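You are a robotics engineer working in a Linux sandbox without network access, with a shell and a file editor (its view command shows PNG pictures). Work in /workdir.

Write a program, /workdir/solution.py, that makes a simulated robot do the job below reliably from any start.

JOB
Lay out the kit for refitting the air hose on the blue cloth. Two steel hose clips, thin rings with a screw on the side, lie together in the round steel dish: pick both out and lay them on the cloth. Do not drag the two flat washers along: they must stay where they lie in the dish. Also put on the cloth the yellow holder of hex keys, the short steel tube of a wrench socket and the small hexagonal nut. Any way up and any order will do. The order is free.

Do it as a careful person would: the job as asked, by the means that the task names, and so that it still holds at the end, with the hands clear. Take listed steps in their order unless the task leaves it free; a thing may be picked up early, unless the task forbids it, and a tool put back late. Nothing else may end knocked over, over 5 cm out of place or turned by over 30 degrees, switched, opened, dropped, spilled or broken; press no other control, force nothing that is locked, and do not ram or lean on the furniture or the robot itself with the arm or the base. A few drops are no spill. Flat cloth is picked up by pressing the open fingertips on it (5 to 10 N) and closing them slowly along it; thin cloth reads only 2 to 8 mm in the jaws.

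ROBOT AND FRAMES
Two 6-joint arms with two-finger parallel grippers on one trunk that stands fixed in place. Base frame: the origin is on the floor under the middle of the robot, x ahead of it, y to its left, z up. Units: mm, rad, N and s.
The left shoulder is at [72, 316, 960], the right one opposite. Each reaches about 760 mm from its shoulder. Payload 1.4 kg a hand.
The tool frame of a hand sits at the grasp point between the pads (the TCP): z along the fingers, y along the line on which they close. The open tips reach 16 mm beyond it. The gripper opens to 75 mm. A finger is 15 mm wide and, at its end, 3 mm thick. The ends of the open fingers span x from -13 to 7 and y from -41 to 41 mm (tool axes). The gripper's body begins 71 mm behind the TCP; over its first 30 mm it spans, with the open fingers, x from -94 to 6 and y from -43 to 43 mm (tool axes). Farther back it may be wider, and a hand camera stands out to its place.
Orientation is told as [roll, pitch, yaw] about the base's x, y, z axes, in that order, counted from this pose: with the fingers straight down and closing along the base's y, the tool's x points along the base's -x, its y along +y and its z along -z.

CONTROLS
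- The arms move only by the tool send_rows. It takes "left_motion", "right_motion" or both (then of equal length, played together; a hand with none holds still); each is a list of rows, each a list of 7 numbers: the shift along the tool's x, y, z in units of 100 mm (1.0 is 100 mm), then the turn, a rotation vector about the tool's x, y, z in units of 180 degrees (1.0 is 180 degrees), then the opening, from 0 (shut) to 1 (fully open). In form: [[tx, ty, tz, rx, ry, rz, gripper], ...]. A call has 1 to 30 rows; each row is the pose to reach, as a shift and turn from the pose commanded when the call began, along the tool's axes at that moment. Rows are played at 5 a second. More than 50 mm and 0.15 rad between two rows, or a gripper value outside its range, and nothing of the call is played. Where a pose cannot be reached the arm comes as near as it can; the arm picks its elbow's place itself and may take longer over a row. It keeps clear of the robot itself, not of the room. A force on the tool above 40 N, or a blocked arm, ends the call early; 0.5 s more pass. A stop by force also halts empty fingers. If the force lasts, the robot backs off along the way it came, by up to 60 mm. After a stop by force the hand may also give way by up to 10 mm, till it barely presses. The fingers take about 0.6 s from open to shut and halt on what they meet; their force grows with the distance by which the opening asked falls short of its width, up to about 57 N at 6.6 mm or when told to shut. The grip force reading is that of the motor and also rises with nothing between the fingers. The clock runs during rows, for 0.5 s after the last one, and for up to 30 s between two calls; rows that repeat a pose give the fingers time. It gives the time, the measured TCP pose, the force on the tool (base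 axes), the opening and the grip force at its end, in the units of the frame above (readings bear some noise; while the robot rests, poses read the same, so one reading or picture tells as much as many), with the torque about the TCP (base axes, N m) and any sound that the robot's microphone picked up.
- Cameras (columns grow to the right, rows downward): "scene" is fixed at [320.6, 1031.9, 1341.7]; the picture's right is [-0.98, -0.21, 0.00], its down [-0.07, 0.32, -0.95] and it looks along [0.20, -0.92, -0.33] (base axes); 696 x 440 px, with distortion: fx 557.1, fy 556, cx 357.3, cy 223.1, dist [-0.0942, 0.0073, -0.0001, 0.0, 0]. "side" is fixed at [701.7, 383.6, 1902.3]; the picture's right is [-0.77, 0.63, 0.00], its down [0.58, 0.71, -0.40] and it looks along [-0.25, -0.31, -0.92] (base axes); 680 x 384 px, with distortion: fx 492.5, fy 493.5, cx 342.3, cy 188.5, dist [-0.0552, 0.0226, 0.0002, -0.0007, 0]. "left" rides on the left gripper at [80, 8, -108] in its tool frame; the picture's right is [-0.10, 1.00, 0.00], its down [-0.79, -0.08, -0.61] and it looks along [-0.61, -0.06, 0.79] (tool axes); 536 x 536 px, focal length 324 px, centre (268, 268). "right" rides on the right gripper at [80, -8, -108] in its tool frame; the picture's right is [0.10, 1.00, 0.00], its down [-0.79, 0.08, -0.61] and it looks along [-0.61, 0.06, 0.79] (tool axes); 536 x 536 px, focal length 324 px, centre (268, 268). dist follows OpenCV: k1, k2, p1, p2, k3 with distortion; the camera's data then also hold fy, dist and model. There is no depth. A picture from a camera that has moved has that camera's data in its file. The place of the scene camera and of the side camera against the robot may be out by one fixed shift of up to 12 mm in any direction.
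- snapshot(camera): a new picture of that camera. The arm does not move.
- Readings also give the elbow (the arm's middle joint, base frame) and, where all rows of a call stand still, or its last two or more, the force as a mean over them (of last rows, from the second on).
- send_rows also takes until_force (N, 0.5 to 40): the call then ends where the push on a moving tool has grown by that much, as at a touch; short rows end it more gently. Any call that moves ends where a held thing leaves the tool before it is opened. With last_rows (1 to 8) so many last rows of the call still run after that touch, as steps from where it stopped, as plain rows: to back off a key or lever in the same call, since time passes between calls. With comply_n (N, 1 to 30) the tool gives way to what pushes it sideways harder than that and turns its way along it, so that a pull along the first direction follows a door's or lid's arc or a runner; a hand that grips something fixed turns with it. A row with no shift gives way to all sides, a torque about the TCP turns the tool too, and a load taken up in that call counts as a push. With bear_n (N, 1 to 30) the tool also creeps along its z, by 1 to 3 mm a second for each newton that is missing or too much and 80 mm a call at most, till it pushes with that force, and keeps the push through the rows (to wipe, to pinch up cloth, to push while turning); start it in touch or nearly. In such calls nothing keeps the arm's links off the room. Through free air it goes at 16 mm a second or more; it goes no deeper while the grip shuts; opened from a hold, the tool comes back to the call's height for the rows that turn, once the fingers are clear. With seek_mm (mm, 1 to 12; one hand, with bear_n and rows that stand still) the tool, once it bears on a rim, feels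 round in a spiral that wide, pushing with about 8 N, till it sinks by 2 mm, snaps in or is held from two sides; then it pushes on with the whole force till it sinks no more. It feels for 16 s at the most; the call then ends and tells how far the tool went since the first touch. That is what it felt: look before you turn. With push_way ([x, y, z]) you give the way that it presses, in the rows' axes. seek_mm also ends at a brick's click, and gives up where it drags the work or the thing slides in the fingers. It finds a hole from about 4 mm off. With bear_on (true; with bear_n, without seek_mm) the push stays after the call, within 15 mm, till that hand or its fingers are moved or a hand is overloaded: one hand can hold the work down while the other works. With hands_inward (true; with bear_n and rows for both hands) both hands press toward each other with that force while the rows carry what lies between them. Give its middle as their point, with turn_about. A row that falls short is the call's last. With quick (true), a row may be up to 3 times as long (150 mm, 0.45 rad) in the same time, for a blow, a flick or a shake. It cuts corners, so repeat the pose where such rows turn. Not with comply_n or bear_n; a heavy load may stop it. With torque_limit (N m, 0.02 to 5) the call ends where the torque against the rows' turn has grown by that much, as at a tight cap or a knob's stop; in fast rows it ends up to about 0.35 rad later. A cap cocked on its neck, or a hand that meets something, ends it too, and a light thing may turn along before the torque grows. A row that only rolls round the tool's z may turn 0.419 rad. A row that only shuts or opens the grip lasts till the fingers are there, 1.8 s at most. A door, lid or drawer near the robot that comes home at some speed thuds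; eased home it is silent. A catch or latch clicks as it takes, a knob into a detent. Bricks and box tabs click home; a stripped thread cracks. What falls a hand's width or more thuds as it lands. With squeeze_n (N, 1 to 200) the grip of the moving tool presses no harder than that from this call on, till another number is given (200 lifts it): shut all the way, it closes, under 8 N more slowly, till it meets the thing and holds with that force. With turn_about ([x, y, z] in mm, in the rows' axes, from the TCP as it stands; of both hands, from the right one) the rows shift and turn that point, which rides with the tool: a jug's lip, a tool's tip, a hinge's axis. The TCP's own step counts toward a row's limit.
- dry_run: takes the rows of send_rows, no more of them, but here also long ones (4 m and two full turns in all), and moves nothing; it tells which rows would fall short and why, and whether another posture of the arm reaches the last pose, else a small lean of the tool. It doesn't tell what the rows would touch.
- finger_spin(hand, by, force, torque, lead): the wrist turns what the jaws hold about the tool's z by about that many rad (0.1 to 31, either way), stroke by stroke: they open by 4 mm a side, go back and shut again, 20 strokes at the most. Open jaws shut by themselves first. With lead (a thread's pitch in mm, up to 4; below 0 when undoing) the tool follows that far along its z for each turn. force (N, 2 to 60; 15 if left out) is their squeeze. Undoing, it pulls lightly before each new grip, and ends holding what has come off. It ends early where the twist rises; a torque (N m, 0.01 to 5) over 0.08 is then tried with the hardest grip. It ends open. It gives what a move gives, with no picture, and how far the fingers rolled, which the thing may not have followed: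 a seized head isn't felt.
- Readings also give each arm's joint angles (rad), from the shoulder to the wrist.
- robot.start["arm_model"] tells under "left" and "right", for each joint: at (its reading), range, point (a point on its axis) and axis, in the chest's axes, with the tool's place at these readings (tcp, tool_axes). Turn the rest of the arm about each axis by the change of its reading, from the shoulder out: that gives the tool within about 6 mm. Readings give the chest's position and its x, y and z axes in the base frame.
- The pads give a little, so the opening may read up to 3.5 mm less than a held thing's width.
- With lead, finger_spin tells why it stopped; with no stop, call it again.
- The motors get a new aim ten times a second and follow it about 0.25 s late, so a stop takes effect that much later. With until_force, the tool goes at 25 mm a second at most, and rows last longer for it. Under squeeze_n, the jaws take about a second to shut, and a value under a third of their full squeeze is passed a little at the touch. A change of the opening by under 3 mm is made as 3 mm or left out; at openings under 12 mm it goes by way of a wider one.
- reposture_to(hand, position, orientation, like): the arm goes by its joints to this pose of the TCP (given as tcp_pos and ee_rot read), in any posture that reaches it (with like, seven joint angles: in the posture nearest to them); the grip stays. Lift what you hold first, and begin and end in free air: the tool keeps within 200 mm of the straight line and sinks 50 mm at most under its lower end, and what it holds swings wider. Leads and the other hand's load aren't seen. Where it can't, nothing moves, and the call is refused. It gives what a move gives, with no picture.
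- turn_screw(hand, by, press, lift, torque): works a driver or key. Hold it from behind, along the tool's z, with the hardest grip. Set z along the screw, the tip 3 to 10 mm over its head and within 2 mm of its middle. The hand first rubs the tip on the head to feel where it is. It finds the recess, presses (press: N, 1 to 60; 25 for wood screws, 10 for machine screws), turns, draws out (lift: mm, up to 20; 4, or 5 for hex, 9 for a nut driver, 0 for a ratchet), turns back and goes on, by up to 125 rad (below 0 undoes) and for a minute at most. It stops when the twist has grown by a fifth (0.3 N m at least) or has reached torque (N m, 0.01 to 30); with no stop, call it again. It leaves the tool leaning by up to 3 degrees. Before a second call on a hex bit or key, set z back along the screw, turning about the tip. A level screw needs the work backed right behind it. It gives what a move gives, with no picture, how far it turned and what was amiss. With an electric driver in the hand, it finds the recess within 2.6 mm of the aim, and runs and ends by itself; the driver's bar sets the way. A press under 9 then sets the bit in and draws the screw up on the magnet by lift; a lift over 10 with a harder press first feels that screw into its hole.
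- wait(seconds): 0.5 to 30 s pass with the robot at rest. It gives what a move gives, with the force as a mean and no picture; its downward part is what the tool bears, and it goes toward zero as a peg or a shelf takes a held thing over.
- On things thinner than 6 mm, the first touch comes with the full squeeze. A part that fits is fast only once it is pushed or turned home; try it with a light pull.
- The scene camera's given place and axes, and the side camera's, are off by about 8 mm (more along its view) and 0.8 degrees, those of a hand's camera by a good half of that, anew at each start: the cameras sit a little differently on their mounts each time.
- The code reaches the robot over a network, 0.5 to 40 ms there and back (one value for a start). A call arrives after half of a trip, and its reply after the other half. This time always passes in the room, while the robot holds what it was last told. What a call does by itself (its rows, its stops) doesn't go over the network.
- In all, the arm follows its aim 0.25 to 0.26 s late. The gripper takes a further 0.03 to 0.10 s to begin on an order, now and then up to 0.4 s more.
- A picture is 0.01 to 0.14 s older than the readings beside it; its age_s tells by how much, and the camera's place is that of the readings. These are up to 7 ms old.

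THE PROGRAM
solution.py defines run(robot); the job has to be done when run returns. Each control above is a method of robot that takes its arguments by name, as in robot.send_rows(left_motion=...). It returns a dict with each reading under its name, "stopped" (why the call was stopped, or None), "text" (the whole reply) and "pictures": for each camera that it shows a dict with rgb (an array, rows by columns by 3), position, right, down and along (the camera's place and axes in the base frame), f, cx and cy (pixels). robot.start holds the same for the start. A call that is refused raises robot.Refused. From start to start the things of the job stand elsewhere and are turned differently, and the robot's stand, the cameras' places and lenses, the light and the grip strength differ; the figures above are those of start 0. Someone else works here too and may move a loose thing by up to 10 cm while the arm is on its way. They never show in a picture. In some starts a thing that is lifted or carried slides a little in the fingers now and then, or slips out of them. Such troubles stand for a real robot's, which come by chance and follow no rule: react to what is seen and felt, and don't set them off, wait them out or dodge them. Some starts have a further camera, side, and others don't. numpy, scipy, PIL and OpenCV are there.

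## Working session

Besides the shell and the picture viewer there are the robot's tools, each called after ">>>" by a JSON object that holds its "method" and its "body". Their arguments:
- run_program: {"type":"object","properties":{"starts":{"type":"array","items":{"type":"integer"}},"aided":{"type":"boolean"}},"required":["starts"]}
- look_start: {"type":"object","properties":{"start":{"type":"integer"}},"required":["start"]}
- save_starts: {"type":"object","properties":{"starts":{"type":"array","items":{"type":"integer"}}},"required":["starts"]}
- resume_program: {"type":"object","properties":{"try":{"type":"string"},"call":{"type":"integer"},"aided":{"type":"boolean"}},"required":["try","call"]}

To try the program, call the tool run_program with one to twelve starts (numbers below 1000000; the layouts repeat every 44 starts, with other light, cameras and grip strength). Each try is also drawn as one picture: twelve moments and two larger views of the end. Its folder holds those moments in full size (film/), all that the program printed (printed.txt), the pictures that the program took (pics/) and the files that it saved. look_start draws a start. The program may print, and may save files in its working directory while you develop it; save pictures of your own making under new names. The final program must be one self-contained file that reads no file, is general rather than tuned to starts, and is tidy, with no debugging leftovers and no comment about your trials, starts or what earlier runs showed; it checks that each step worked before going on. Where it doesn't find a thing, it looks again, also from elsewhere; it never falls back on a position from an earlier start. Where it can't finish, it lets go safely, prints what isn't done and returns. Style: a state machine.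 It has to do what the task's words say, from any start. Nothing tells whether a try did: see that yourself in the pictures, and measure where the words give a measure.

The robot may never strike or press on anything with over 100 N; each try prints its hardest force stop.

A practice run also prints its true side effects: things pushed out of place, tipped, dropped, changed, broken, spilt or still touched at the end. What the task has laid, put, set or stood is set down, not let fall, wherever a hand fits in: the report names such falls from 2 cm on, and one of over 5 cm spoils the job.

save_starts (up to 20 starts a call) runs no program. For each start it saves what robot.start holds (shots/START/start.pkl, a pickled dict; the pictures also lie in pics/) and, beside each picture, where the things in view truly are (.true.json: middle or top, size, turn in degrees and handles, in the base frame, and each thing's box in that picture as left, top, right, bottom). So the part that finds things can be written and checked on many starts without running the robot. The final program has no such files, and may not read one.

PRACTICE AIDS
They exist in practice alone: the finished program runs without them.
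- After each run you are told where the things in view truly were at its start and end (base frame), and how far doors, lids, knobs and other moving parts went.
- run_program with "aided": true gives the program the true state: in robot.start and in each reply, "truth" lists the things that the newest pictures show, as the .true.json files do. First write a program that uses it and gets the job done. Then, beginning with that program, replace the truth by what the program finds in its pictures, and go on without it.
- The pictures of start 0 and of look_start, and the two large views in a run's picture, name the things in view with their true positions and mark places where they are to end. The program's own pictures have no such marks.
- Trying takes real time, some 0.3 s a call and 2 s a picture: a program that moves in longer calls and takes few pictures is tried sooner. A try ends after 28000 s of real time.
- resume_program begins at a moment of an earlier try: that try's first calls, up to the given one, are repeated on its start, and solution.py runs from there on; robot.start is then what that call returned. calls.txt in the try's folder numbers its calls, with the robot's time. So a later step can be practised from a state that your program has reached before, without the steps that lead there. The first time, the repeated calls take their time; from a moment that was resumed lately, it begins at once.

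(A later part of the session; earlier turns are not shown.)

View /workdir/mine/m0.png

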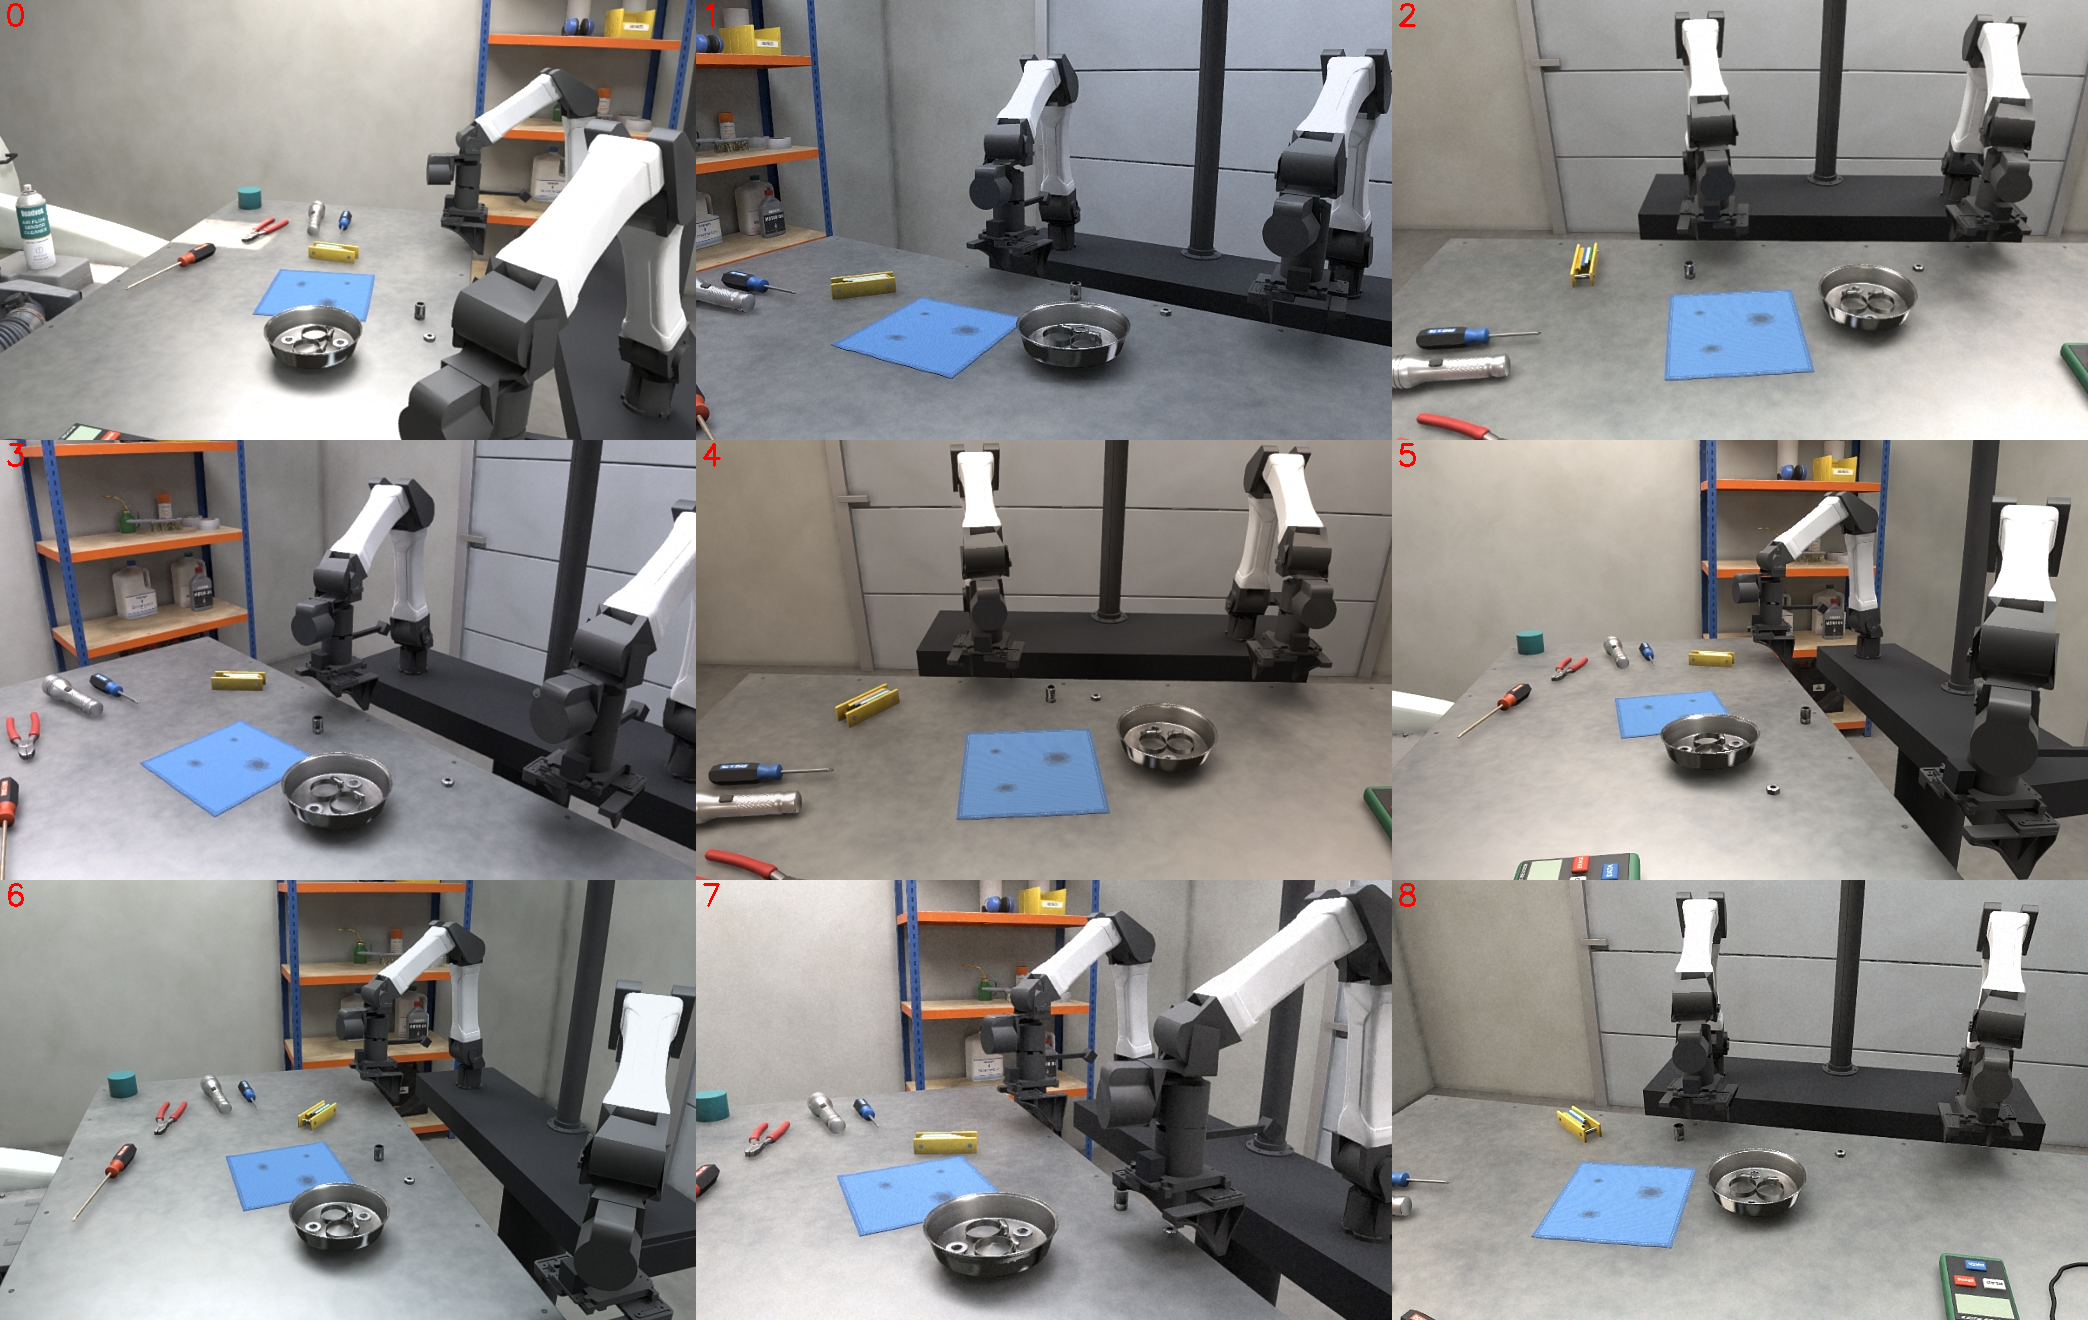

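```bash
cd /workdir; python3 -c "
import cv2,numpy as np,os,pickle,json
ns=[n for n in range(60) if os.path.exists(f'shots/{n}/start.pkl')]
ims=[cv2.imread(f'shots/{n}/pics/000_side.png') for n in ns[:9]]
print([i.shape for i in ims])
for im,n in zip(ims,ns): cv2.putText(im,str(n),(5,25),0,1,(0,0,255),2)
cv2.imwrite(f'mine/m1.png',np.vstack([np.hstack(ims[i*3:i*3+3]) for i in range(3)]))
for n in ns[:44]:
    s=pickle.load(open(f'shots/{n}/start.pkl','rb'))
    P=s['pictures']
    print(n,s['left_tcp_pos'],s['right_tcp_pos'],s['chest position'],P['scene']['position'],P['scene']['f'],P['side']['position'],P['side']['f'],P['left']['f'],P['right']['f'])
"
```

```text
[(384, 680, 3), (384, 680, 3), (384, 680, 3), (384, 680, 3), (384, 680, 3), (384, 680, 3), (384, 680, 3), (384, 680, 3), (384, 680, 3)]
0 [245.4, 594.8, 886.7] [299.4, -243.0, 884.3] [0.1, 0.1, 960.0] [ 320.6 1031.9 1341.7] 557.1 [ 701.7  383.6 1902.3] 492.5 323.5 323.5
1 [303.3, 245.5, 887.0] [299.5, -244.9, 884.5] [0.1, -0.1, 959.9] [1141.   312.4 1229. ] 557.1 [ 489.1   53.4 1876. ] 492.5 323.5 323.5
2 [304.7, 247.2, 887.7] [300.6, -245.6, 884.3] [-0.2, 0.1, 959.9] [1253.7 -166.  1383.7] 557.1 [ 609.5  140.1 1857.2] 432.3 323.5 323.5
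3 [298.9, 244.5, 885.2] [298.9, -244.8, 884.0] [-0.1, -0.1, 960.0] [ 966.5  489.3 1343.1] 557.1 [ 718.4 -181.8 1858.9] 393.3 323.5 323.5
4 [302.9, 297.8, 891.3] [299.8, -246.4, 884.3] [0.1, 0.0, 960.0] [1247.1 -100.8 1388.8] 557.1 [ 649.7   75.  1880.1] 418.5 323.5 323.5
5 [237.6, 599.4, 886.9] [299.9, -245.8, 884.4] [-0.0, -0.1, 959.9] [ 623.  1081.  1259.9] 557.1 [ 267.6  238.8 1985.4] 473.0 323.5 323.5
6 [258.7, 591.6, 889.0] [298.5, -243.9, 884.3] [-0.0, 0.2, 960.0] [ 699.7  979.  1378.7] 557.1 [ 397.6   64.4 1950.7] 406.6 323.5 323.5
7 [299.4, 246.0, 884.7] [298.9, -244.3, 884.3] [-0.0, 0.1, 960.0] [ 699.3  736.1 1219.5] 551.8 [ 195.6 -138.3 1810.2] 395.0 323.5 323.5
8 [304.2, 246.0, 887.1] [299.2, -244.8, 884.3] [-0.0, 0.1, 960.0] [1239.4   31.9 1382.1] 557.1 [ 400.2 -303.9 1901.1] 420.2 323.5 323.5
9 [308.9, 244.6, 895.2] [301.9, -244.6, 885.8] [-0.0, -0.1, 960.0] [1244.9   43.3 1347.2] 557.1 [ 392.3 -197.3 1894.3] 452.7 323.5 323.5
10 [298.8, 244.5, 884.2] [299.2, -244.0, 884.4] [-0.0, 0.1, 960.0] [ 702.7  724.  1208.7] 557.1 [ 701.6 -216.1 1757.8] 389.9 323.5 323.5
11 [261.0, 583.4, 886.7] [296.6, -246.4, 884.4] [-0.2, 0.1, 960.1] [ 963.9 -491.2 1381.9] 514.2 [ 514.6  101.7 1948.2] 366.2 323.5 323.5
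12 [259.0, 586.7, 886.2] [300.1, -245.7, 884.0] [-0.1, -0.0, 960.1] [ 454.7 1042.3 1311.1] 557.1 [ 368.9  300.3 1949.1] 492.5 323.5 323.5
13 [298.4, 245.9, 883.6] [300.5, -243.7, 884.4] [-0.1, 0.0, 960.0] [1102.   367.5 1383.4] 557.1 [ 129.1 -130.6 1863.6] 407.1 323.5 323.5
14 [253.2, 589.8, 887.4] [300.5, -246.9, 884.4] [-0.1, 0.0, 960.1] [ 171.9   59.8 1922.3] 509.4 [ 772.8  164.6 1922.4] 447.5 323.5 323.5
15 [299.4, 244.1, 884.7] [299.0, -245.0, 884.2] [-0.2, 0.1, 960.0] [1180.6 -383.3 1377.6] 557.1 [ 462.8 -171.1 1891.1] 379.8 323.5 323.5
16 [299.8, 246.3, 884.8] [299.0, -244.2, 884.3] [0.0, -0.0, 959.9] [1012.5  525.3 1341.3] 557.1 [ 479.8 -124.1 1919.6] 392.7 323.5 323.5
17 [299.4, 246.0, 885.5] [299.4, -244.3, 884.5] [0.0, 0.1, 960.0] [ 642.4  698.  1357.7] 557.1 [ 508.6  -18.7 1898.6] 492.5 323.5 323.5
18 [296.6, 246.5, 886.2] [299.6, -246.4, 884.3] [0.0, 0.0, 959.9] [1014.4 -609.6 1339.4] 557.1 [ 491.  -264.3 1863. ] 408.2 323.5 323.5
19 [299.2, 243.7, 884.9] [298.0, -245.6, 883.9] [0.0, 0.0, 960.0] [1146.4  156.5 1325. ] 557.1 [ 518.2  -90.8 1847.7] 341.9 323.5 323.5
20 [300.3, 245.6, 886.2] [302.7, -245.5, 885.5] [0.1, -0.1, 960.0] [1195.7 -346.2 1373.7] 557.1 [ 181.3 -188.4 1852.9] 408.3 323.5 323.5
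21 [299.1, 244.0, 884.6] [296.9, -245.3, 884.4] [0.1, 0.1, 960.0] [1214.  -240.7 1371.6] 557.1 [ 384.  -255.9 1858.8] 492.5 323.5 323.5
23 [297.7, 244.2, 887.6] [299.5, -244.6, 884.4] [0.1, 0.0, 959.9] [1116.8  374.  1359.9] 557.1 [ 322.   -59.8 1868.7] 429.7 323.5 323.5
24 [305.4, 300.4, 891.9] [305.9, -247.1, 888.0] [-0.1, -0.2, 960.1] [1362.5   -6.3 1295.1] 557.1 [ 575.6 -121.5 1943.2] 463.2 323.5 323.5
25 [298.3, 246.3, 884.2] [300.4, -246.1, 884.4] [-0.0, -0.1, 960.2] [1242.4   29.1 1331.2] 557.1 [ 198.4   41.2 1806.9] 374.5 323.5 323.5
26 [247.6, 592.1, 889.2] [304.1, -246.9, 887.0] [-0.1, 0.0, 960.0] [1249.1  495.9 1405. ] 557.1 [ 648.6  380.8 1932. ] 407.9 323.5 323.5
27 [295.7, 246.4, 887.3] [299.0, -246.3, 884.3] [0.0, 0.1, 960.1] [ 664.7  660.2 1325.7] 557.1 [5.348e+02 5.000e-01 1.907e+03] 403.8 323.5 323.5
28 [300.0, 245.9, 885.0] [299.6, -244.2, 884.4] [0.0, -0.0, 959.9] [1192.3  259.6 1183. ] 557.1 [ 251.6 -116.5 1897.8] 361.5 323.5 323.5
29 [299.8, 246.4, 884.6] [299.2, -244.6, 884.1] [0.1, -0.2, 959.9] [ 961.2  527.1 1252.9] 557.1 [ 475.9 -382.4 1863.5] 388.4 323.5 323.5
30 [188.8, 619.5, 890.1] [300.1, -246.0, 884.1] [-0.0, 0.0, 959.8] [1221.7  631.6 1426.2] 557.1 [ 492.1  114.5 2011.6] 410.1 323.5 323.5
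31 [299.2, 242.4, 885.2] [299.3, -244.5, 884.3] [-0.2, 0.1, 959.9] [ 877.2  582.  1265.9] 557.1 [ 651.8  -45.  1874.4] 423.1 323.5 323.5
32 [299.3, 243.8, 885.2] [300.7, -244.4, 885.2] [0.0, 0.0, 960.0] [ 942.3  557.3 1341.9] 557.1 [ 171.1 -118.6 1841.4] 471.4 323.5 323.5
34 [249.8, 590.0, 888.2] [303.2, -246.3, 886.6] [-0.1, -0.1, 960.0] [ 365.1 1038.2 1366.6] 557.1 [ 380.5  207.2 1977.5] 492.5 323.5 323.5
35 [302.4, 300.6, 893.1] [300.3, -244.1, 884.6] [0.0, 0.1, 960.1] [ 958.5  618.6 1284.4] 557.1 [ 305.4 -171.2 1873.5] 492.5 323.5 323.5
36 [300.6, 245.5, 888.4] [302.7, -247.7, 887.2] [-0.1, 0.1, 960.1] [ 584.2  673.9 1375.8] 557.1 [ 411.2 -194.3 1890.6] 371.7 323.5 323.5
37 [299.8, 244.6, 884.6] [296.7, -246.4, 884.2] [0.0, -0.0, 959.9] [1203.5   88.1 1255.6] 557.1 [ 358.9  -70.8 1871.2] 379.8 323.5 323.5
38 [300.3, 241.6, 885.5] [300.6, -244.1, 884.2] [-0.0, 0.2, 960.0] [1149.8 -462.1 1372.1] 550.9 [ 367.2 -329.3 1884.6] 492.5 323.5 323.5
39 [305.8, 300.2, 884.8] [306.9, -302.2, 884.7] [-0.2, -0.1, 959.9] [ 746.9  729.7 1290.6] 550.7 [ 364.5 -278.9 1805.5] 411.7 323.5 323.5
40 [300.1, 243.3, 885.8] [299.8, -246.6, 884.2] [-0.0, 0.1, 960.2] [1124.6  357.  1332.6] 557.1 [ 344.4 -430.4 1891.5] 444.2 323.5 323.5
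41 [304.4, 247.1, 886.9] [299.4, -244.3, 884.4] [0.1, 0.1, 960.2] [1055.5 -539.8 1384.5] 505.0 [ 246.1  -50.2 1863.4] 359.3 323.5 323.5
42 [298.6, 244.3, 886.8] [300.0, -245.1, 884.3] [0.2, 0.1, 960.1] [1239.  -294.6 1308.1] 557.1 [ 434.1 -373.  1865.3] 413.2 323.5 323.5
43 [299.2, 246.4, 884.1] [296.4, -245.9, 884.2] [0.2, 0.0, 960.0] [1119.2 -545.1 1215.4] 557.1 [ 621.4 -313.8 1837.5] 374.4 323.5 323.5
44 [246.6, 592.4, 885.9] [299.4, -243.2, 884.0] [0.1, 0.1, 959.9] [ 809.8  992.8 1211. ] 557.1 [ 159.4  322.7 1906.6] 490.6 323.5 323.5
45 [304.5, 246.6, 887.1] [298.8, -246.2, 884.5] [0.0, 0.1, 960.0] [ 775.1 -838.5 1279.7] 499.4 [ 510.2  -91.4 1889.5] 382.3 323.5 323.5
```

View /workdir/mine/m1.png

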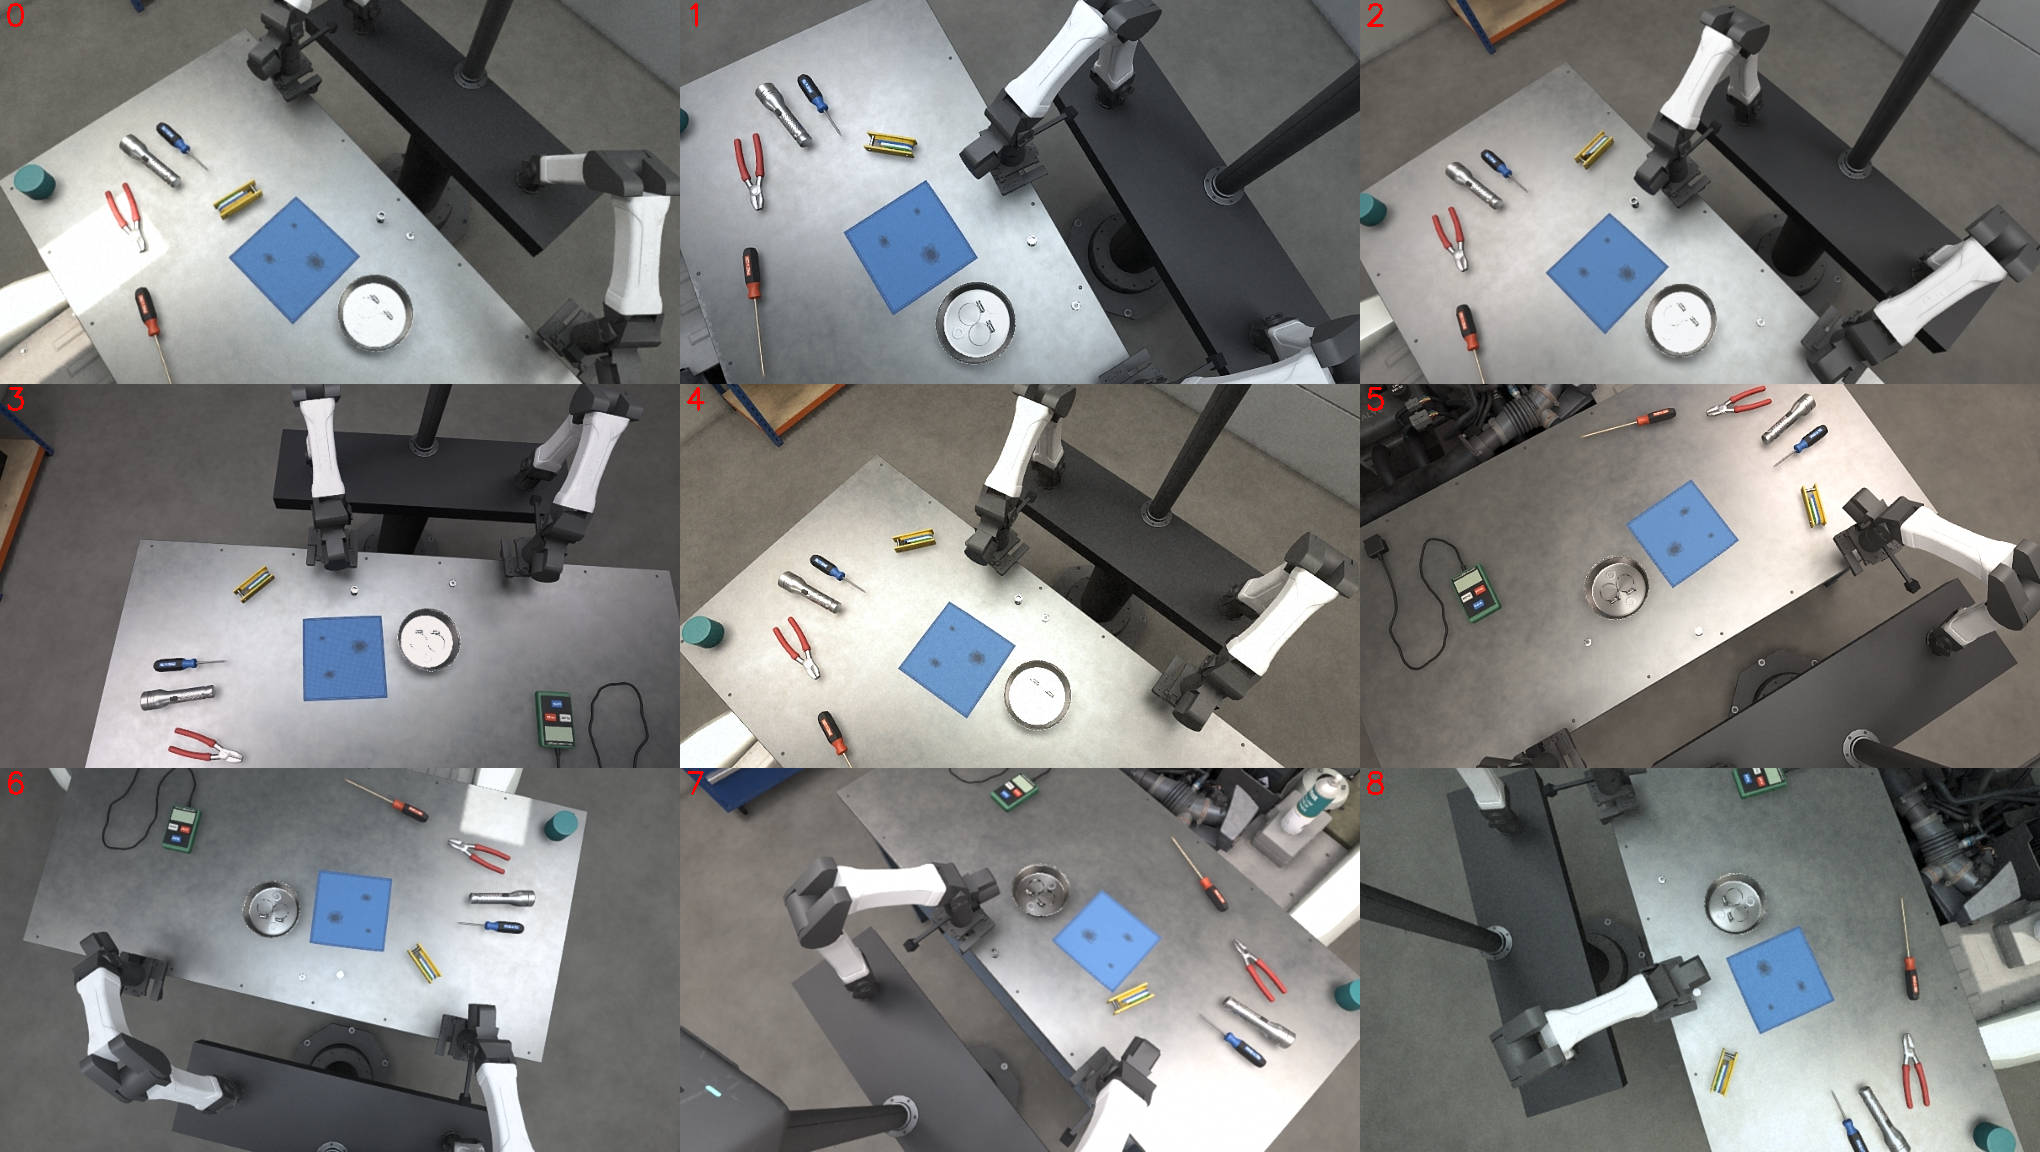

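```bash
cd /workdir; cat > tools_list2.py <<'E'
import pickle,json,glob,os,numpy as np
for n in range(44):
    if not os.path.exists(f'shots/{n}/start.pkl'): continue
    th={}
    for c in ['scene','side']:
        for t in json.load(open(f'shots/{n}/pics/000_{c}.true.json'))['things']:
            th[(t['name'],tuple(t['centre']))]=t
    th=list(th.values())
    d=[t for t in th if t['name']=='steel parts dish'][0]
    D=np.array(d['centre'])
    o=[]
    for t in sorted(th,key=lambda t:(t['name'],t['centre'])):
        if t['name'] in('hose clip','washer'):
            o.append(f"{t['name'][0]}{[int(x) for x in (t['centre']-D)[:2]]}{int(t['yaw'])}")
        if t['name']=='hex key set':
            c=t['centre']; r=np.hypot(c[0]-60,c[1]+300); az=np.degrees(np.arctan2(c[1]+300,c[0]-60))
            o.append(f"K r={r:.0f} rel={(t['yaw']-az+90)%180-90:.0f} {t['size']}")
        if t['name'] in('nut','socket'):
            o.append(f"{t['name'][0]}{[int(x) for x in t['size']]}t{t['tilt']}")
        if t['name']=='shop cloth':
            c=np.array(t['own_corners']); o.append('cl %.0f'%np.degrees(np.arctan2(*(c[2]-c[1])[1::-1])))
    print(n,' '.join(o))
E
python3 tools_list2.py
```

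```text
0 K r=600 rel=-26 [105.0, 36.0, 28.0] h[0, -20]-90 h[0, 22]-90 n[19, 16, 8]t0 cl 6 s[19, 18, 28]t0 w[-40, -10]-90 w[40, 0]-90
1 K r=498 rel=-25 [105.0, 36.0, 28.0] h[0, -20]-90 h[0, 22]-90 n[19, 16, 8]t0 cl 6 s[19, 18, 28]t0 w[-40, -10]-90 w[40, 0]-90
2 K r=414 rel=34 [105.0, 36.0, 28.0] h[0, -20]-90 h[0, 22]-90 n[19, 16, 8]t0 cl 6 s[19, 18, 28]t0 w[-40, -10]-90 w[40, 0]-90
3 K r=400 rel=-24 [105.0, 36.0, 28.0] h[0, -20]-90 h[0, 22]-90 n[19, 16, 8]t0 cl 6 s[19, 18, 28]t0 w[-40, -10]-90 w[40, 0]-90
4 K r=416 rel=-17 [105.0, 36.0, 28.0] h[0, -20]-90 h[0, 22]-90 n[19, 16, 8]t0 cl 6 s[19, 18, 28]t0 w[-40, -10]-90 w[40, 0]-90
5 K r=442 rel=-31 [105.0, 36.0, 28.0] h[0, -20]-90 h[0, 22]-90 n[19, 16, 8]t0 cl 6 s[19, 18, 28]t0 w[-40, -10]-90 w[40, 0]-90
6 K r=482 rel=26 [105.0, 36.0, 28.0] h[0, -20]-90 h[0, 22]-90 n[19, 16, 8]t0 cl 6 s[19, 18, 28]t0 w[-40, -10]-90 w[40, 0]-90
7 K r=494 rel=-34 [105.0, 36.0, 28.0] h[0, -20]-90 h[0, 22]-90 n[19, 16, 8]t0 cl 6 s[19, 18, 28]t0 w[-40, -10]-90 w[40, 0]-90
8 K r=382 rel=81 [105.0, 36.0, 28.0] h[0, -20]-90 h[0, 22]-90 n[19, 16, 8]t0 cl 6 s[19, 18, 28]t0 w[-40, -10]-90 w[40, 0]-90
9 K r=513 rel=68 [105.0, 36.0, 28.0] h[0, -20]-90 h[0, 22]-90 n[19, 16, 8]t0 cl 6 s[19, 18, 28]t0 w[-40, -10]-90 w[40, 0]-90
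10 K r=583 rel=-13 [105.0, 36.0, 28.0] h[0, -20]-90 h[0, 22]-90 n[19, 16, 8]t0 cl 6 s[19, 18, 28]t0 w[-40, -10]-90 w[40, 0]-90
11 K r=595 rel=-67 [105.0, 36.0, 28.0] h[0, -20]-90 h[0, 22]-90 n[19, 16, 8]t0 cl 6 s[19, 18, 28]t0 w[-40, -10]-90 w[40, 0]-90
12 K r=645 rel=56 [105.0, 36.0, 28.0] h[0, -20]-90 h[0, 22]-90 n[19, 16, 8]t0 cl 6 s[19, 18, 28]t0 w[-40, -10]-90 w[40, 0]-90
13 K r=584 rel=-13 [105.0, 36.0, 28.0] h[0, -20]-90 h[0, 22]-90 n[19, 16, 8]t0 cl 6 s[19, 18, 28]t0 w[-40, -10]-90 w[40, 0]-90
14 K r=445 rel=-39 [105.0, 36.0, 28.0] h[0, -20]-90 h[0, 22]-90 n[19, 16, 8]t0 cl 6 s[19, 18, 28]t0 w[-40, -10]-90 w[40, 0]-90
15 K r=415 rel=47 [105.0, 36.0, 28.0] h[0, -20]-90 h[0, 22]-90 n[19, 16, 8]t0 cl 6 s[19, 18, 28]t0 w[-40, -10]-90 w[40, 0]-90
16 K r=607 rel=-20 [105.0, 36.0, 28.0] h[0, -20]-90 h[0, 22]-90 n[19, 16, 8]t0 cl 6 s[19, 18, 28]t0 w[-40, -10]-90 w[40, 0]-90
17 K r=583 rel=-51 [105.0, 36.0, 28.0] h[0, -20]-90 h[0, 22]-90 n[19, 16, 8]t0 cl 6 s[19, 18, 28]t0 w[-40, -10]-90 w[40, 0]-90
18 K r=374 rel=-19 [105.0, 36.0, 28.0] h[0, -20]-90 h[0, 22]-90 n[19, 16, 8]t0 cl 6 s[19, 18, 28]t0 w[-40, -10]-90 w[40, 0]-90
19 K r=448 rel=39 [105.0, 36.0, 28.0] h[0, -20]-90 h[0, 22]-90 n[19, 16, 8]t0 cl 6 s[19, 18, 28]t0 w[-40, -10]-90 w[40, 0]-90
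20 K r=418 rel=47 [105.0, 36.0, 28.0] h[0, -20]-90 h[0, 22]-90 n[19, 16, 8]t0 cl 6 s[19, 18, 28]t0 w[-40, -10]-90 w[40, 0]-90
21 K r=549 rel=13 [105.0, 36.0, 28.0] h[0, -20]-90 h[0, 22]-90 n[19, 16, 8]t0 cl 6 s[19, 18, 28]t0 w[-40, -10]-90 w[40, 0]-90
23 K r=459 rel=-12 [105.0, 36.0, 28.0] h[0, -20]-90 h[0, 22]-90 n[19, 16, 8]t0 cl 6 s[19, 18, 28]t0 w[-40, -10]-90 w[40, 0]-90
24 K r=531 rel=-64 [105.0, 36.0, 28.0] h[0, -20]-90 h[0, 22]-90 n[19, 16, 8]t0 cl 6 s[19, 18, 28]t0 w[-40, -10]-90 w[40, 0]-90
25 K r=431 rel=27 [105.0, 36.0, 28.0] h[0, -20]-90 h[0, 22]-90 n[19, 16, 8]t0 cl 6 s[19, 18, 28]t0 w[-40, -10]-90 w[40, 0]-90
26 K r=394 rel=46 [105.0, 36.0, 28.0] h[0, -20]-90 h[0, 22]-90 n[19, 16, 8]t0 cl 6 s[19, 18, 28]t0 w[-40, -10]-90 w[40, 0]-90
27 K r=436 rel=-68 [105.0, 36.0, 28.0] h[0, -20]-90 h[0, 22]-90 n[19, 16, 8]t0 cl 6 s[19, 18, 28]t0 w[-40, -10]-90 w[40, 0]-90
28 K r=462 rel=-34 [105.0, 36.0, 28.0] h[0, -20]-90 h[0, 22]-90 n[19, 16, 8]t0 cl 6 s[19, 18, 28]t0 w[-40, -10]-90 w[40, 0]-90
29 K r=542 rel=90 [105.0, 36.0, 28.0] h[0, -20]-90 h[0, 22]-90 n[19, 16, 8]t0 cl 6 s[19, 18, 28]t0 w[-40, -10]-90 w[40, 0]-90
30 K r=633 rel=-55 [105.0, 36.0, 28.0] h[0, -20]-90 h[0, 22]-90 n[19, 16, 8]t0 cl 6 s[19, 18, 28]t0 w[-40, -10]-90 w[40, 0]-90
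31 K r=462 rel=-68 [105.0, 36.0, 28.0] h[0, -20]-90 h[0, 22]-90 n[19, 16, 8]t0 cl 6 s[19, 18, 28]t0 w[-40, -10]-90 w[40, 0]-90
32 K r=586 rel=-87 [105.0, 36.0, 28.0] h[0, -20]-90 h[0, 22]-90 n[19, 16, 8]t0 cl 6 s[19, 18, 28]t0 w[-40, -10]-90 w[40, 0]-90
34 K r=418 rel=-19 [105.0, 36.0, 28.0] h[0, -20]-90 h[0, 22]-90 n[19, 16, 8]t0 cl 6 s[19, 18, 28]t0 w[-40, -10]-90 w[40, 0]-90
35 K r=523 rel=-27 [105.0, 36.0, 28.0] h[0, -20]-90 h[0, 22]-90 n[19, 16, 8]t0 cl 6 s[19, 18, 28]t0 w[-40, -10]-90 w[40, 0]-90
36 K r=463 rel=-14 [105.0, 36.0, 28.0] h[0, -20]-90 h[0, 22]-90 n[19, 16, 8]t0 cl 6 s[19, 18, 28]t0 w[-40, -10]-90 w[40, 0]-90
37 K r=401 rel=80 [105.0, 36.0, 28.0] h[0, -20]-90 h[0, 22]-90 n[19, 16, 8]t0 cl 6 s[19, 18, 28]t0 w[-40, -10]-90 w[40, 0]-90
38 K r=553 rel=-4 [105.0, 36.0, 28.0] h[0, -20]-90 h[0, 22]-90 n[19, 16, 8]t0 cl 6 s[19, 18, 28]t0 w[-40, -10]-90 w[40, 0]-90
39 K r=653 rel=-6 [105.0, 36.0, 28.0] h[0, -20]-90 h[0, 22]-90 n[19, 16, 8]t0 cl 6 s[19, 18, 28]t0 w[-40, -10]-90 w[40, 0]-90
40 K r=512 rel=35 [105.0, 36.0, 28.0] h[0, -20]-90 h[0, 22]-90 n[19, 16, 8]t0 cl 6 s[19, 18, 28]t0 w[-40, -10]-90 w[40, 0]-90
41 K r=565 rel=14 [105.0, 36.0, 28.0] h[0, -20]-90 h[0, 22]-90 n[19, 16, 8]t0 cl 6 s[19, 18, 28]t0 w[-40, -10]-90 w[40, 0]-90
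42 K r=441 rel=26 [105.0, 36.0, 28.0] h[0, -20]-90 h[0, 22]-90 n[19, 16, 8]t0 cl 6 s[19, 18, 28]t0 w[-40, -10]-90 w[40, 0]-90
43 K r=491 rel=-18 [105.0, 36.0, 28.0] h[0, -20]-90 h[0, 22]-90 n[19, 16, 8]t0 cl 6 s[19, 18, 28]t0 w[-40, -10]-90 w[40, 0]-90
```

```bash
cd /workdir; cat > kin.py <<'E'
import numpy as np
from scipy.spatial.transform import Rotation as Rot
IDX=[0,1,3,4,5,6]
def rotm(a,t):
    x,y,z=a; c,s=np.cos(t),np.sin(t); C=1-c
    return np.array([[c+x*x*C,x*y*C-z*s,x*z*C+y*s],[y*x*C+z*s,c+y*y*C,y*z*C-x*s],[z*x*C-y*s,z*y*C+x*s,c+z*z*C]])
class Arm:
    def __init__(s,start,side):
        m=start['arm_model'][side]; c=np.array(start['chest position'])
        s.at=np.array(m['at'])[IDX]; s.rng=np.array(m['range'])[IDX]
        s.pt=np.array(m['point'])[IDX]+c; s.ax=np.array(m['axis'])[IDX]; s.ax/=np.linalg.norm(s.ax,axis=1)[:,None]
        s.tcp=np.array(m['tcp'])+c; s.R=Rot.from_matrix(np.array(m['tool_axes']).T).as_matrix()
    def fk(s,q,jac=False):
        R=np.eye(3); t=np.zeros(3); P=[];A=[]
        for i in range(6):
            P.append(R@s.pt[i]+t); A.append(R@s.ax[i])
            r=rotm(s.ax[i],q[i]-s.at[i]); t=t+R@(s.pt[i]-r@s.pt[i]); R=R@r
        p=R@s.tcp+t; Rt=R@s.R
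        if jac:
            A=np.array(A);P=np.array(P)
            return p,Rt,np.vstack([np.cross(A,p-P).T,A.T*200]),P
        return p,Rt
    def ik(s,p,R,q=None,n=60):
        q=(s.at if q is None else q).copy()
        for i in range(n):
            pp,RR,J,_=s.fk(q,True)
            e=np.r_[p-pp,200*Rot.from_matrix(R@RR.T).as_rotvec()]
            if np.linalg.norm(e)<0.2: break
            dq=J.T@np.linalg.solve(J@J.T+100*np.eye(6),e)
            dq*=min(1,0.4/np.abs(dq).max())
            q=np.clip(q+dq,s.rng[:,0],s.rng[:,1])
        return q,np.linalg.norm(e)
R0=np.diag([-1.,1,-1])
def tool(yaw,pitch,roll=0):
    return rotm([0,0,1],yaw)@rotm([1,0,0],roll)@rotm([0,1,0],-pitch)@R0
E
python3 -c "
from kin import *
import pickle
s=pickle.load(open('shots/1/start.pkl','rb'))
a=Arm(s,'right')
print(a.fk(a.at)); print(tool(0,0.5))
print('max reach at z=896 by pitch (rows) and rel yaw (cols), elbow>=0.45')
for pit in range(0,61,10):
    o=[]
    for yaw in [0,20,40,60,75,90,105]:
        q=a.at; best=0
        for r in range(300,760,5):
            q,e=a.ik(np.array([60+r,-300,896.]),tool(np.radians(yaw),np.radians(pit)),q)
            if e<1 and q[2]<2.0 : best=r; qb=q
            if e<1 and q[2]>=2.0: best=r; qb=q
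        o.append(f'{best} {qb[2]:.2f}')
    print(pit,o)
print('side roll at rel yaw 90')
for roll in range(0,61,10):
    o=[]
    for yaw,pit in [(90,0),(75,0),(75,15),(60,0),(60,15),(60,30)]:
        q=a.at; best=0
        for r in range(300,760,5):
            q,e=a.ik(np.array([60+r,-300,896.]),tool(np.radians(yaw),np.radians(pit),-np.radians(roll)),q)
            if e<1: best=r; qb=q
        o.append(f'{best} {qb[2]:.2f}')
    print(roll,o)
for r in [400,450,500,550,580,600]:
    print(r,a.ik(np.array([60+r,-300,896.]),tool(0,np.radians(35))))
"
```

```text
(array([ 299.6, -245. ,  884.3]), array([[-9.99996310e-01,  2.96622990e-04,  2.70035660e-03],
       [ 3.03372921e-04,  9.99996830e-01,  2.49957797e-03],
       [-2.69960660e-03,  2.50038796e-03, -9.99993230e-01]]))
[[-0.87758256  0.          0.47942554]
 [ 0.          1.          0.        ]
 [-0.47942554  0.         -0.87758256]]
max reach at z=896 by pitch (rows) and rel yaw (cols), elbow>=0.45
0 ['455 0.55', '455 0.60', '465 0.54', '475 0.56', '485 0.57', '495 0.59', '505 0.62']
10 ['500 0.43', '500 0.43', '500 0.44', '500 0.45', '500 0.46', '495 0.60', '490 0.69']
20 ['545 0.37', '545 0.24', '535 0.37', '525 0.24', '510 0.47', '495 0.57', '470 0.80']
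30 ['590 0.37', '585 0.36', '570 0.31', '545 0.33', '520 0.45', '485 0.70', '440 0.98']
40 ['635 0.33', '625 0.44', '605 0.24', '565 0.40', '530 0.37', '475 0.77', '0 0.77']
50 ['675 0.42', '665 0.44', '635 0.46', '585 0.44', '535 0.44', '450 0.97', '0 0.97']
60 ['715 0.24', '700 0.46', '670 0.28', '610 0.24', '540 0.43', '0 0.43', '0 0.43']
side roll at rel yaw 90
0 ['495 0.59', '485 0.57', '505 0.47', '475 0.56', '510 0.47', '545 0.33']
10 ['545 0.40', '530 0.45', '550 0.40', '515 0.43', '550 0.42', '585 0.24']
20 ['590 0.36', '575 0.24', '595 0.32', '555 0.24', '590 0.36', '620 0.45']
30 ['635 0.24', '615 0.36', '635 0.45', '590 0.24', '630 0.24', '660 0.28']
40 ['675 0.29', '655 0.27', '675 0.44', '625 0.24', '665 0.24', '695 0.24']
50 ['710 0.36', '690 0.24', '710 0.44', '655 0.38', '695 0.35', '720 0.46']
60 ['740 0.24', '715 0.46', '740 0.36', '685 0.24', '720 0.40', '745 0.41']
400 (array([2.03933884e-04, 1.79666887e-01, 2.04593414e+00, 3.04912824e-01,
       1.57099925e+00, 1.89279158e-04]), np.float64(0.03374289065902285))
450 (array([1.50000298e-04, 3.56390510e-01, 1.81629108e+00, 3.57833580e-01,
       1.57098984e+00, 1.45870967e-04]), np.float64(0.03814306053959872))
500 (array([1.09824629e-04, 5.37910544e-01, 1.54833576e+00, 4.44215905e-01,
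       1.57094725e+00, 1.13395912e-04]), np.float64(0.0420397264591742))
550 (array([1.21055087e-04, 7.42127734e-01, 1.21363127e+00, 5.74742881e-01,
       1.57095152e+00, 1.27064578e-04]), np.float64(0.009842300198850412))
580 (array([1.08009921e-04, 8.94401515e-01, 9.44619217e-01, 6.91469084e-01,
       1.57094390e+00, 1.16360962e-04]), np.float64(0.013048369016427122))
600 (array([1.00098740e-04, 1.03169320e+00, 6.89669881e-01, 8.08660195e-01,
       1.57093934e+00, 1.09793944e-04]), np.float64(0.17410163974530352))
```

```bash
cd /workdir; cat > exp_base.py <<'E'
import pickle, time
class Drv:
    def __init__(s,robot):
        s.r=robot; s.last=robot.start; s.log=[]; s.arm={k:Arm(robot.start,k) for k in('left','right')}
        s.truth={}
        s.note(robot.start,'start')
    def note(s,rep,tag):
        s.last=rep
        for t in rep.get('truth',[]) or []:
            pass
        d={k:v for k,v in rep.items()}
        d['tag']=tag; s.log.append(d)
    def pose(s,h):
        r,p,y=s.last[h+'_ee_rot']
        return np.array(s.last[h+'_tcp_pos']), Rot.from_euler('xyz',[r,p,y]).as_matrix()@R0
    def move(s,h,p,R,g=1.0,step=40,astep=0.13,hold=0,tag='',**kw):
        p0,Rc=s.pose(h)
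        d=Rc.T@(np.array(p)-p0); w=Rot.from_matrix(Rc.T@R).as_rotvec()
        n=int(max(1,np.ceil(np.linalg.norm(d)/step),np.ceil(np.linalg.norm(w)/astep)))
        rows=[list(d/100*k/n)+list(w/np.pi*k/n)+[g] for k in range(1,n+1)]
        rows+= [rows[-1]]*hold
        t=time.time()
        rep=s.r.send_rows(**{h+'_motion':rows},**kw); s.note(rep,tag)
        p1,R1=s.pose(h)
        print(tag,'n',n,'err',np.round(p1-p,1),np.round(np.degrees(Rot.from_matrix(R1@R.T).as_rotvec()),1),'F',rep[h+'_contact_force'],'w',rep[h+'_grip_width'],rep['stopped'],list(rep.get('pictures',{})),'t',rep['t'],'%.1f'%(time.time()-t))
        return rep
    def snap(s,c,tag=''):
        rep=s.r.snapshot(camera=c); d=dict(s.last); d.update(rep); s.note(d,tag); return rep
    def save(s):
        pickle.dump(s.log,open('log.pkl','wb'))
E
cat > exp1.py <<'E'
def run(robot):
    D=Drv(robot); rad=np.radians
    print(robot.start.get('truth'))
    try:
        h='right'
        p,R=D.pose(h)
        rep=D.move(h,p+[0,0,130],R,tag='up'); print(rep.keys()); print(rep['text'])
        rep=D.snap(h,'s'); print(rep.keys()); print(rep['text'])
        for (x,y,z,yaw,pit) in [(450,-220,1050,10,10),(500,-220,1020,10,20),(540,-200,1000,10,30),(560,-200,950,10,35),(560,-200,920,10,35),(560,-200,950,10,35),(480,-30,1050,30,20),(520,-20,990,30,35),(545,0,950,30,35),(400,-100,1020,30,0),(370,-90,950,30,10),(500,-400,1000,-10,20)]:
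            D.move(h,np.array([x,y,z]),tool(rad(yaw),rad(pit)),tag='v'); 
            D.move(h,np.array([x,y,z]),tool(rad(yaw),rad(pit)),tag='v2'); 
            D.snap(h,'v')
        for g in [0.6,0.3,0.0]:
            D.move(h,*D.pose(h),g=g,hold=2,tag='g'); D.snap(h,'g')
        D.snap('scene','e'); D.snap('side','e')
    finally:
        D.save()
E
cat kin.py exp_base.py exp1.py > solution.py
```

```text
(no output)
```

>>> {"method": "run_program", "body": {"starts": [1], "aided": true}}

```text
start 1: the program ran to its end; ended at 28 s after 46 calls; force stops 0; side effects: none; picture: runs/004_start1/film.png
truly, at the start (base frame, mm): hose clip middle [550.0, -20.0, 900.0], turned -90.0 degrees; shop cloth middle [600.0, -200.0, 881.0], its own corners [[491.0, -112.0, 881.0], [513.0, -309.0, 881.0], [710.0, -289.0, 883.0], [689.0, -90.0, 881.0]], 100% lying open; hose clip middle [550.0, 22.0, 900.0], turned -90.0 degrees; nut middle [366.0, 63.0, 884.0], turned 21.0 degrees; socket middle [381.0, -88.0, 894.0], turned 60.0 degrees; hex key set middle [545.0, -411.0, 894.0], turned -38.0 degrees; washer middle [590.0, 0.0, 895.0], turned -90.0 degrees; washer middle [510.0, -10.0, 895.0], turned -90.0 degrees; steel parts dish middle [550.0, 0.0, 901.0], turned -90.0 degrees; data key middle [681.0, 300.0, 907.0], slid to -0.0 (shut 0.0, open 2.0); fault code reader middle [723.0, 300.0, 891.0], turned -90.0 degrees
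truly, at the end (base frame, mm): hose clip middle [550.0, -20.0, 900.0], turned -90.0 degrees; shop cloth middle [600.0, -200.0, 881.0], its own corners [[491.0, -112.0, 881.0], [513.0, -309.0, 881.0], [710.0, -289.0, 883.0], [689.0, -90.0, 881.0]], 100% lying open; hose clip middle [550.0, 22.0, 900.0], turned -90.0 degrees; nut middle [366.0, 63.0, 884.0], turned 21.0 degrees; socket middle [381.0, -88.0, 894.0], turned 60.0 degrees; hex key set middle [545.0, -411.0, 894.0], turned -38.0 degrees; washer middle [590.0, 0.0, 895.0], turned -90.0 degrees; washer middle [510.0, -10.0, 895.0], turned -90.0 degrees; cross-head screwdriver middle [642.0, -568.0, 893.0], turned -82.0 degrees; torch middle [720.0, -580.0, 902.0], turned -78.0 degrees; steel parts dish middle [550.0, 0.0, 901.0], turned -90.0 degrees; pliers middle [838.0, -500.0, 888.0], turned 80.0 degrees; data key middle [681.0, 300.0, 907.0], slid to -0.0 (shut 0.0, open 2.0); fault code reader middle [723.0, 300.0, 891.0], turned -90.0 degrees; cross-head screwdriver middle [919.0, -223.0, 893.0], turned -104.0 degrees
truly, parts that move: data key slides from 0 (shut) to 2 (open) mm: -0 at the start, -0 to -0 on the way, -0 at the end; erase key slides from 0 (shut) to 2 (open) mm: -0 at the start, -0 to -0 on the way, -0 at the end
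0.0, 1.0, 0.0], [0.0, 0.0, 1.0]]
dict_keys(['stopped', 'text', 'taken', 'truth', 'pictures'])
taken
v n 4 err [-45.8  -8.8  -7.6] [ 0.2  2.  -3.2] F [-9.0, -2.3, -6.5] w 74.9 None [] t 2.5 0.6
v2 n 2 err [-36.1  -6.2  -8.7] [ 0.1  1.4 -2.4] F [-5.0, -0.7, -3.6] w 74.9 None [] t 3.2 0.4
v n 3 err [-0.9  1.7  3. ] [-0.1 -0.1  0. ] F [2.3, 1.8, 1.4] w 74.9 None [] t 4.4 0.7
v2 n 1 err [1.3 0.  0.5] [-0.1 -0.3  0. ] F [5.8, 2.2, 3.9] w 74.9 None [] t 5.2 0.4
v n 2 err [ 1.1 -2.6 -9.3] [0.  1.4 0.2] F [11.4, 2.7, 3.4] w 74.9 None [] t 6.2 0.6
v2 n 1 err [-0.3  1.3 -0.4] [-0.1 -0.1  0. ] F [-2.3, -0.7, -0.7] w 74.9 None [] t 7.0 0.4
v n 2 err [1.8 4.  2.4] [ 0.3 -0.4 -0.2] F [6.4, 0.8, 1.7] w 74.9 None [] t 7.9 0.5
v2 n 1 err [-0.7 -0.1 -2. ] [-0.3  0.   0.2] F [7.2, 2.6, 0.2] w 74.9 None [] t 8.6 0.4
v n 1 err [-0.2 -0.3  7.3] [-0.  -0.7  0.2] F [4.7, 1.5, 1.4] w 74.9 None [] t 9.4 0.4
v2 n 1 err [-0.7 -0.4  5.1] [ 0.3 -0.4  0. ] F [-1.9, 0.5, 1.1] w 74.9 None [] t 10.1 0.4
v n 1 err [-0.1 -0.3 -5.3] [0.1 0.2 0. ] F [-1.4, 0.0, -1.0] w 74.9 None [] t 10.8 0.4
v2 n 1 err [-0.2 -0.2 -1.3] [ 0.1  0.2 -0.1] F [0.0, 0.5, 0.5] w 74.9 None [] t 11.6 0.6
v n 6 err [ 22.2 -43.1 -19.7] [ 1.9 -4.6 -5.2] F [0.5, -1.4, 1.8] w 74.9 None [] t 13.2 0.9
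v2 n 2 err [ 19.3 -43.1 -32.2] [ 0.8 -2.8 -5. ] F [-1.8, -2.0, -1.2] w 74.9 None [] t 13.9 0.4
v n 2 err [-1.  -1.7 -2.4] [-0.3  0.2 -0.3] F [8.2, 5.0, 1.9] w 74.9 None [] t 14.9 0.5
v2 n 1 err [0.9 0.3 5.6] [ 0.2 -0.6 -0.3] F [-6.6, -4.8, -5.3] w 74.9 None [] t 15.6 0.4
v n 2 err [-3.  -0.5  6.4] [ 0.3 -0.3  0.4] F [-10.3, -6.5, -2.8] w 74.9 None [] t 16.6 0.5
v2 n 1 err [-0.1  1.3  2. ] [ 0.3 -0.3  0.3] F [-11.8, -8.7, -4.1] w 74.9 None [] t 17.4 0.7
v n 5 err [ 52.5  39.4 -34.1] [  5.8 -10.7   0.3] F [3.0, 2.5, 0.9] w 74.9 None [] t 18.7 0.8
v2 n 2 err [ 46.9  35.1 -31.1] [ 5.6 -9.8  0.2] F [8.0, 4.6, 3.7] w 74.9 None [] t 19.4 0.5
v n 3 err [ 0.  -1.6  1. ] [ 0.1  0.3 -0.2] F [6.8, 4.3, 1.4] w 74.9 None [] t 20.6 0.7
v2 n 1 err [-1.4 -0.3  0.5] [-0.1 -0.   0. ] F [3.2, 2.9, 1.3] w 74.9 None [] t 21.3 0.5
v n 9 err [-1.1  0.8  2.3] [-0.1 -0.7  0.1] F [-9.7, 2.5, -5.0] w 74.9 None [] t 23.7 1.3
v2 n 1 err [ 0.2 -0.3  0.6] [-0.  -0.2  0. ] F [-1.8, 0.0, -0.8] w 74.9 None [] t 24.4 0.7
g n 1 err [ 0.2  0.1 -0.1] [0. 0. 0.] F [-4.8, 1.1, -3.4] w 44.8 None [] t 25.7 0.7
g n 1 err [-0.1 -0.1  0. ] [0. 0. 0.] F [0.1, -0.2, 1.0] w 23.2 None [] t 27.1 0.7
g n 1 err [0.1 0.3 0. ] [0. 0. 0.] F [-2.0, 0.4, -0.8] w 0.0 None [] t 28.4 0.7
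```

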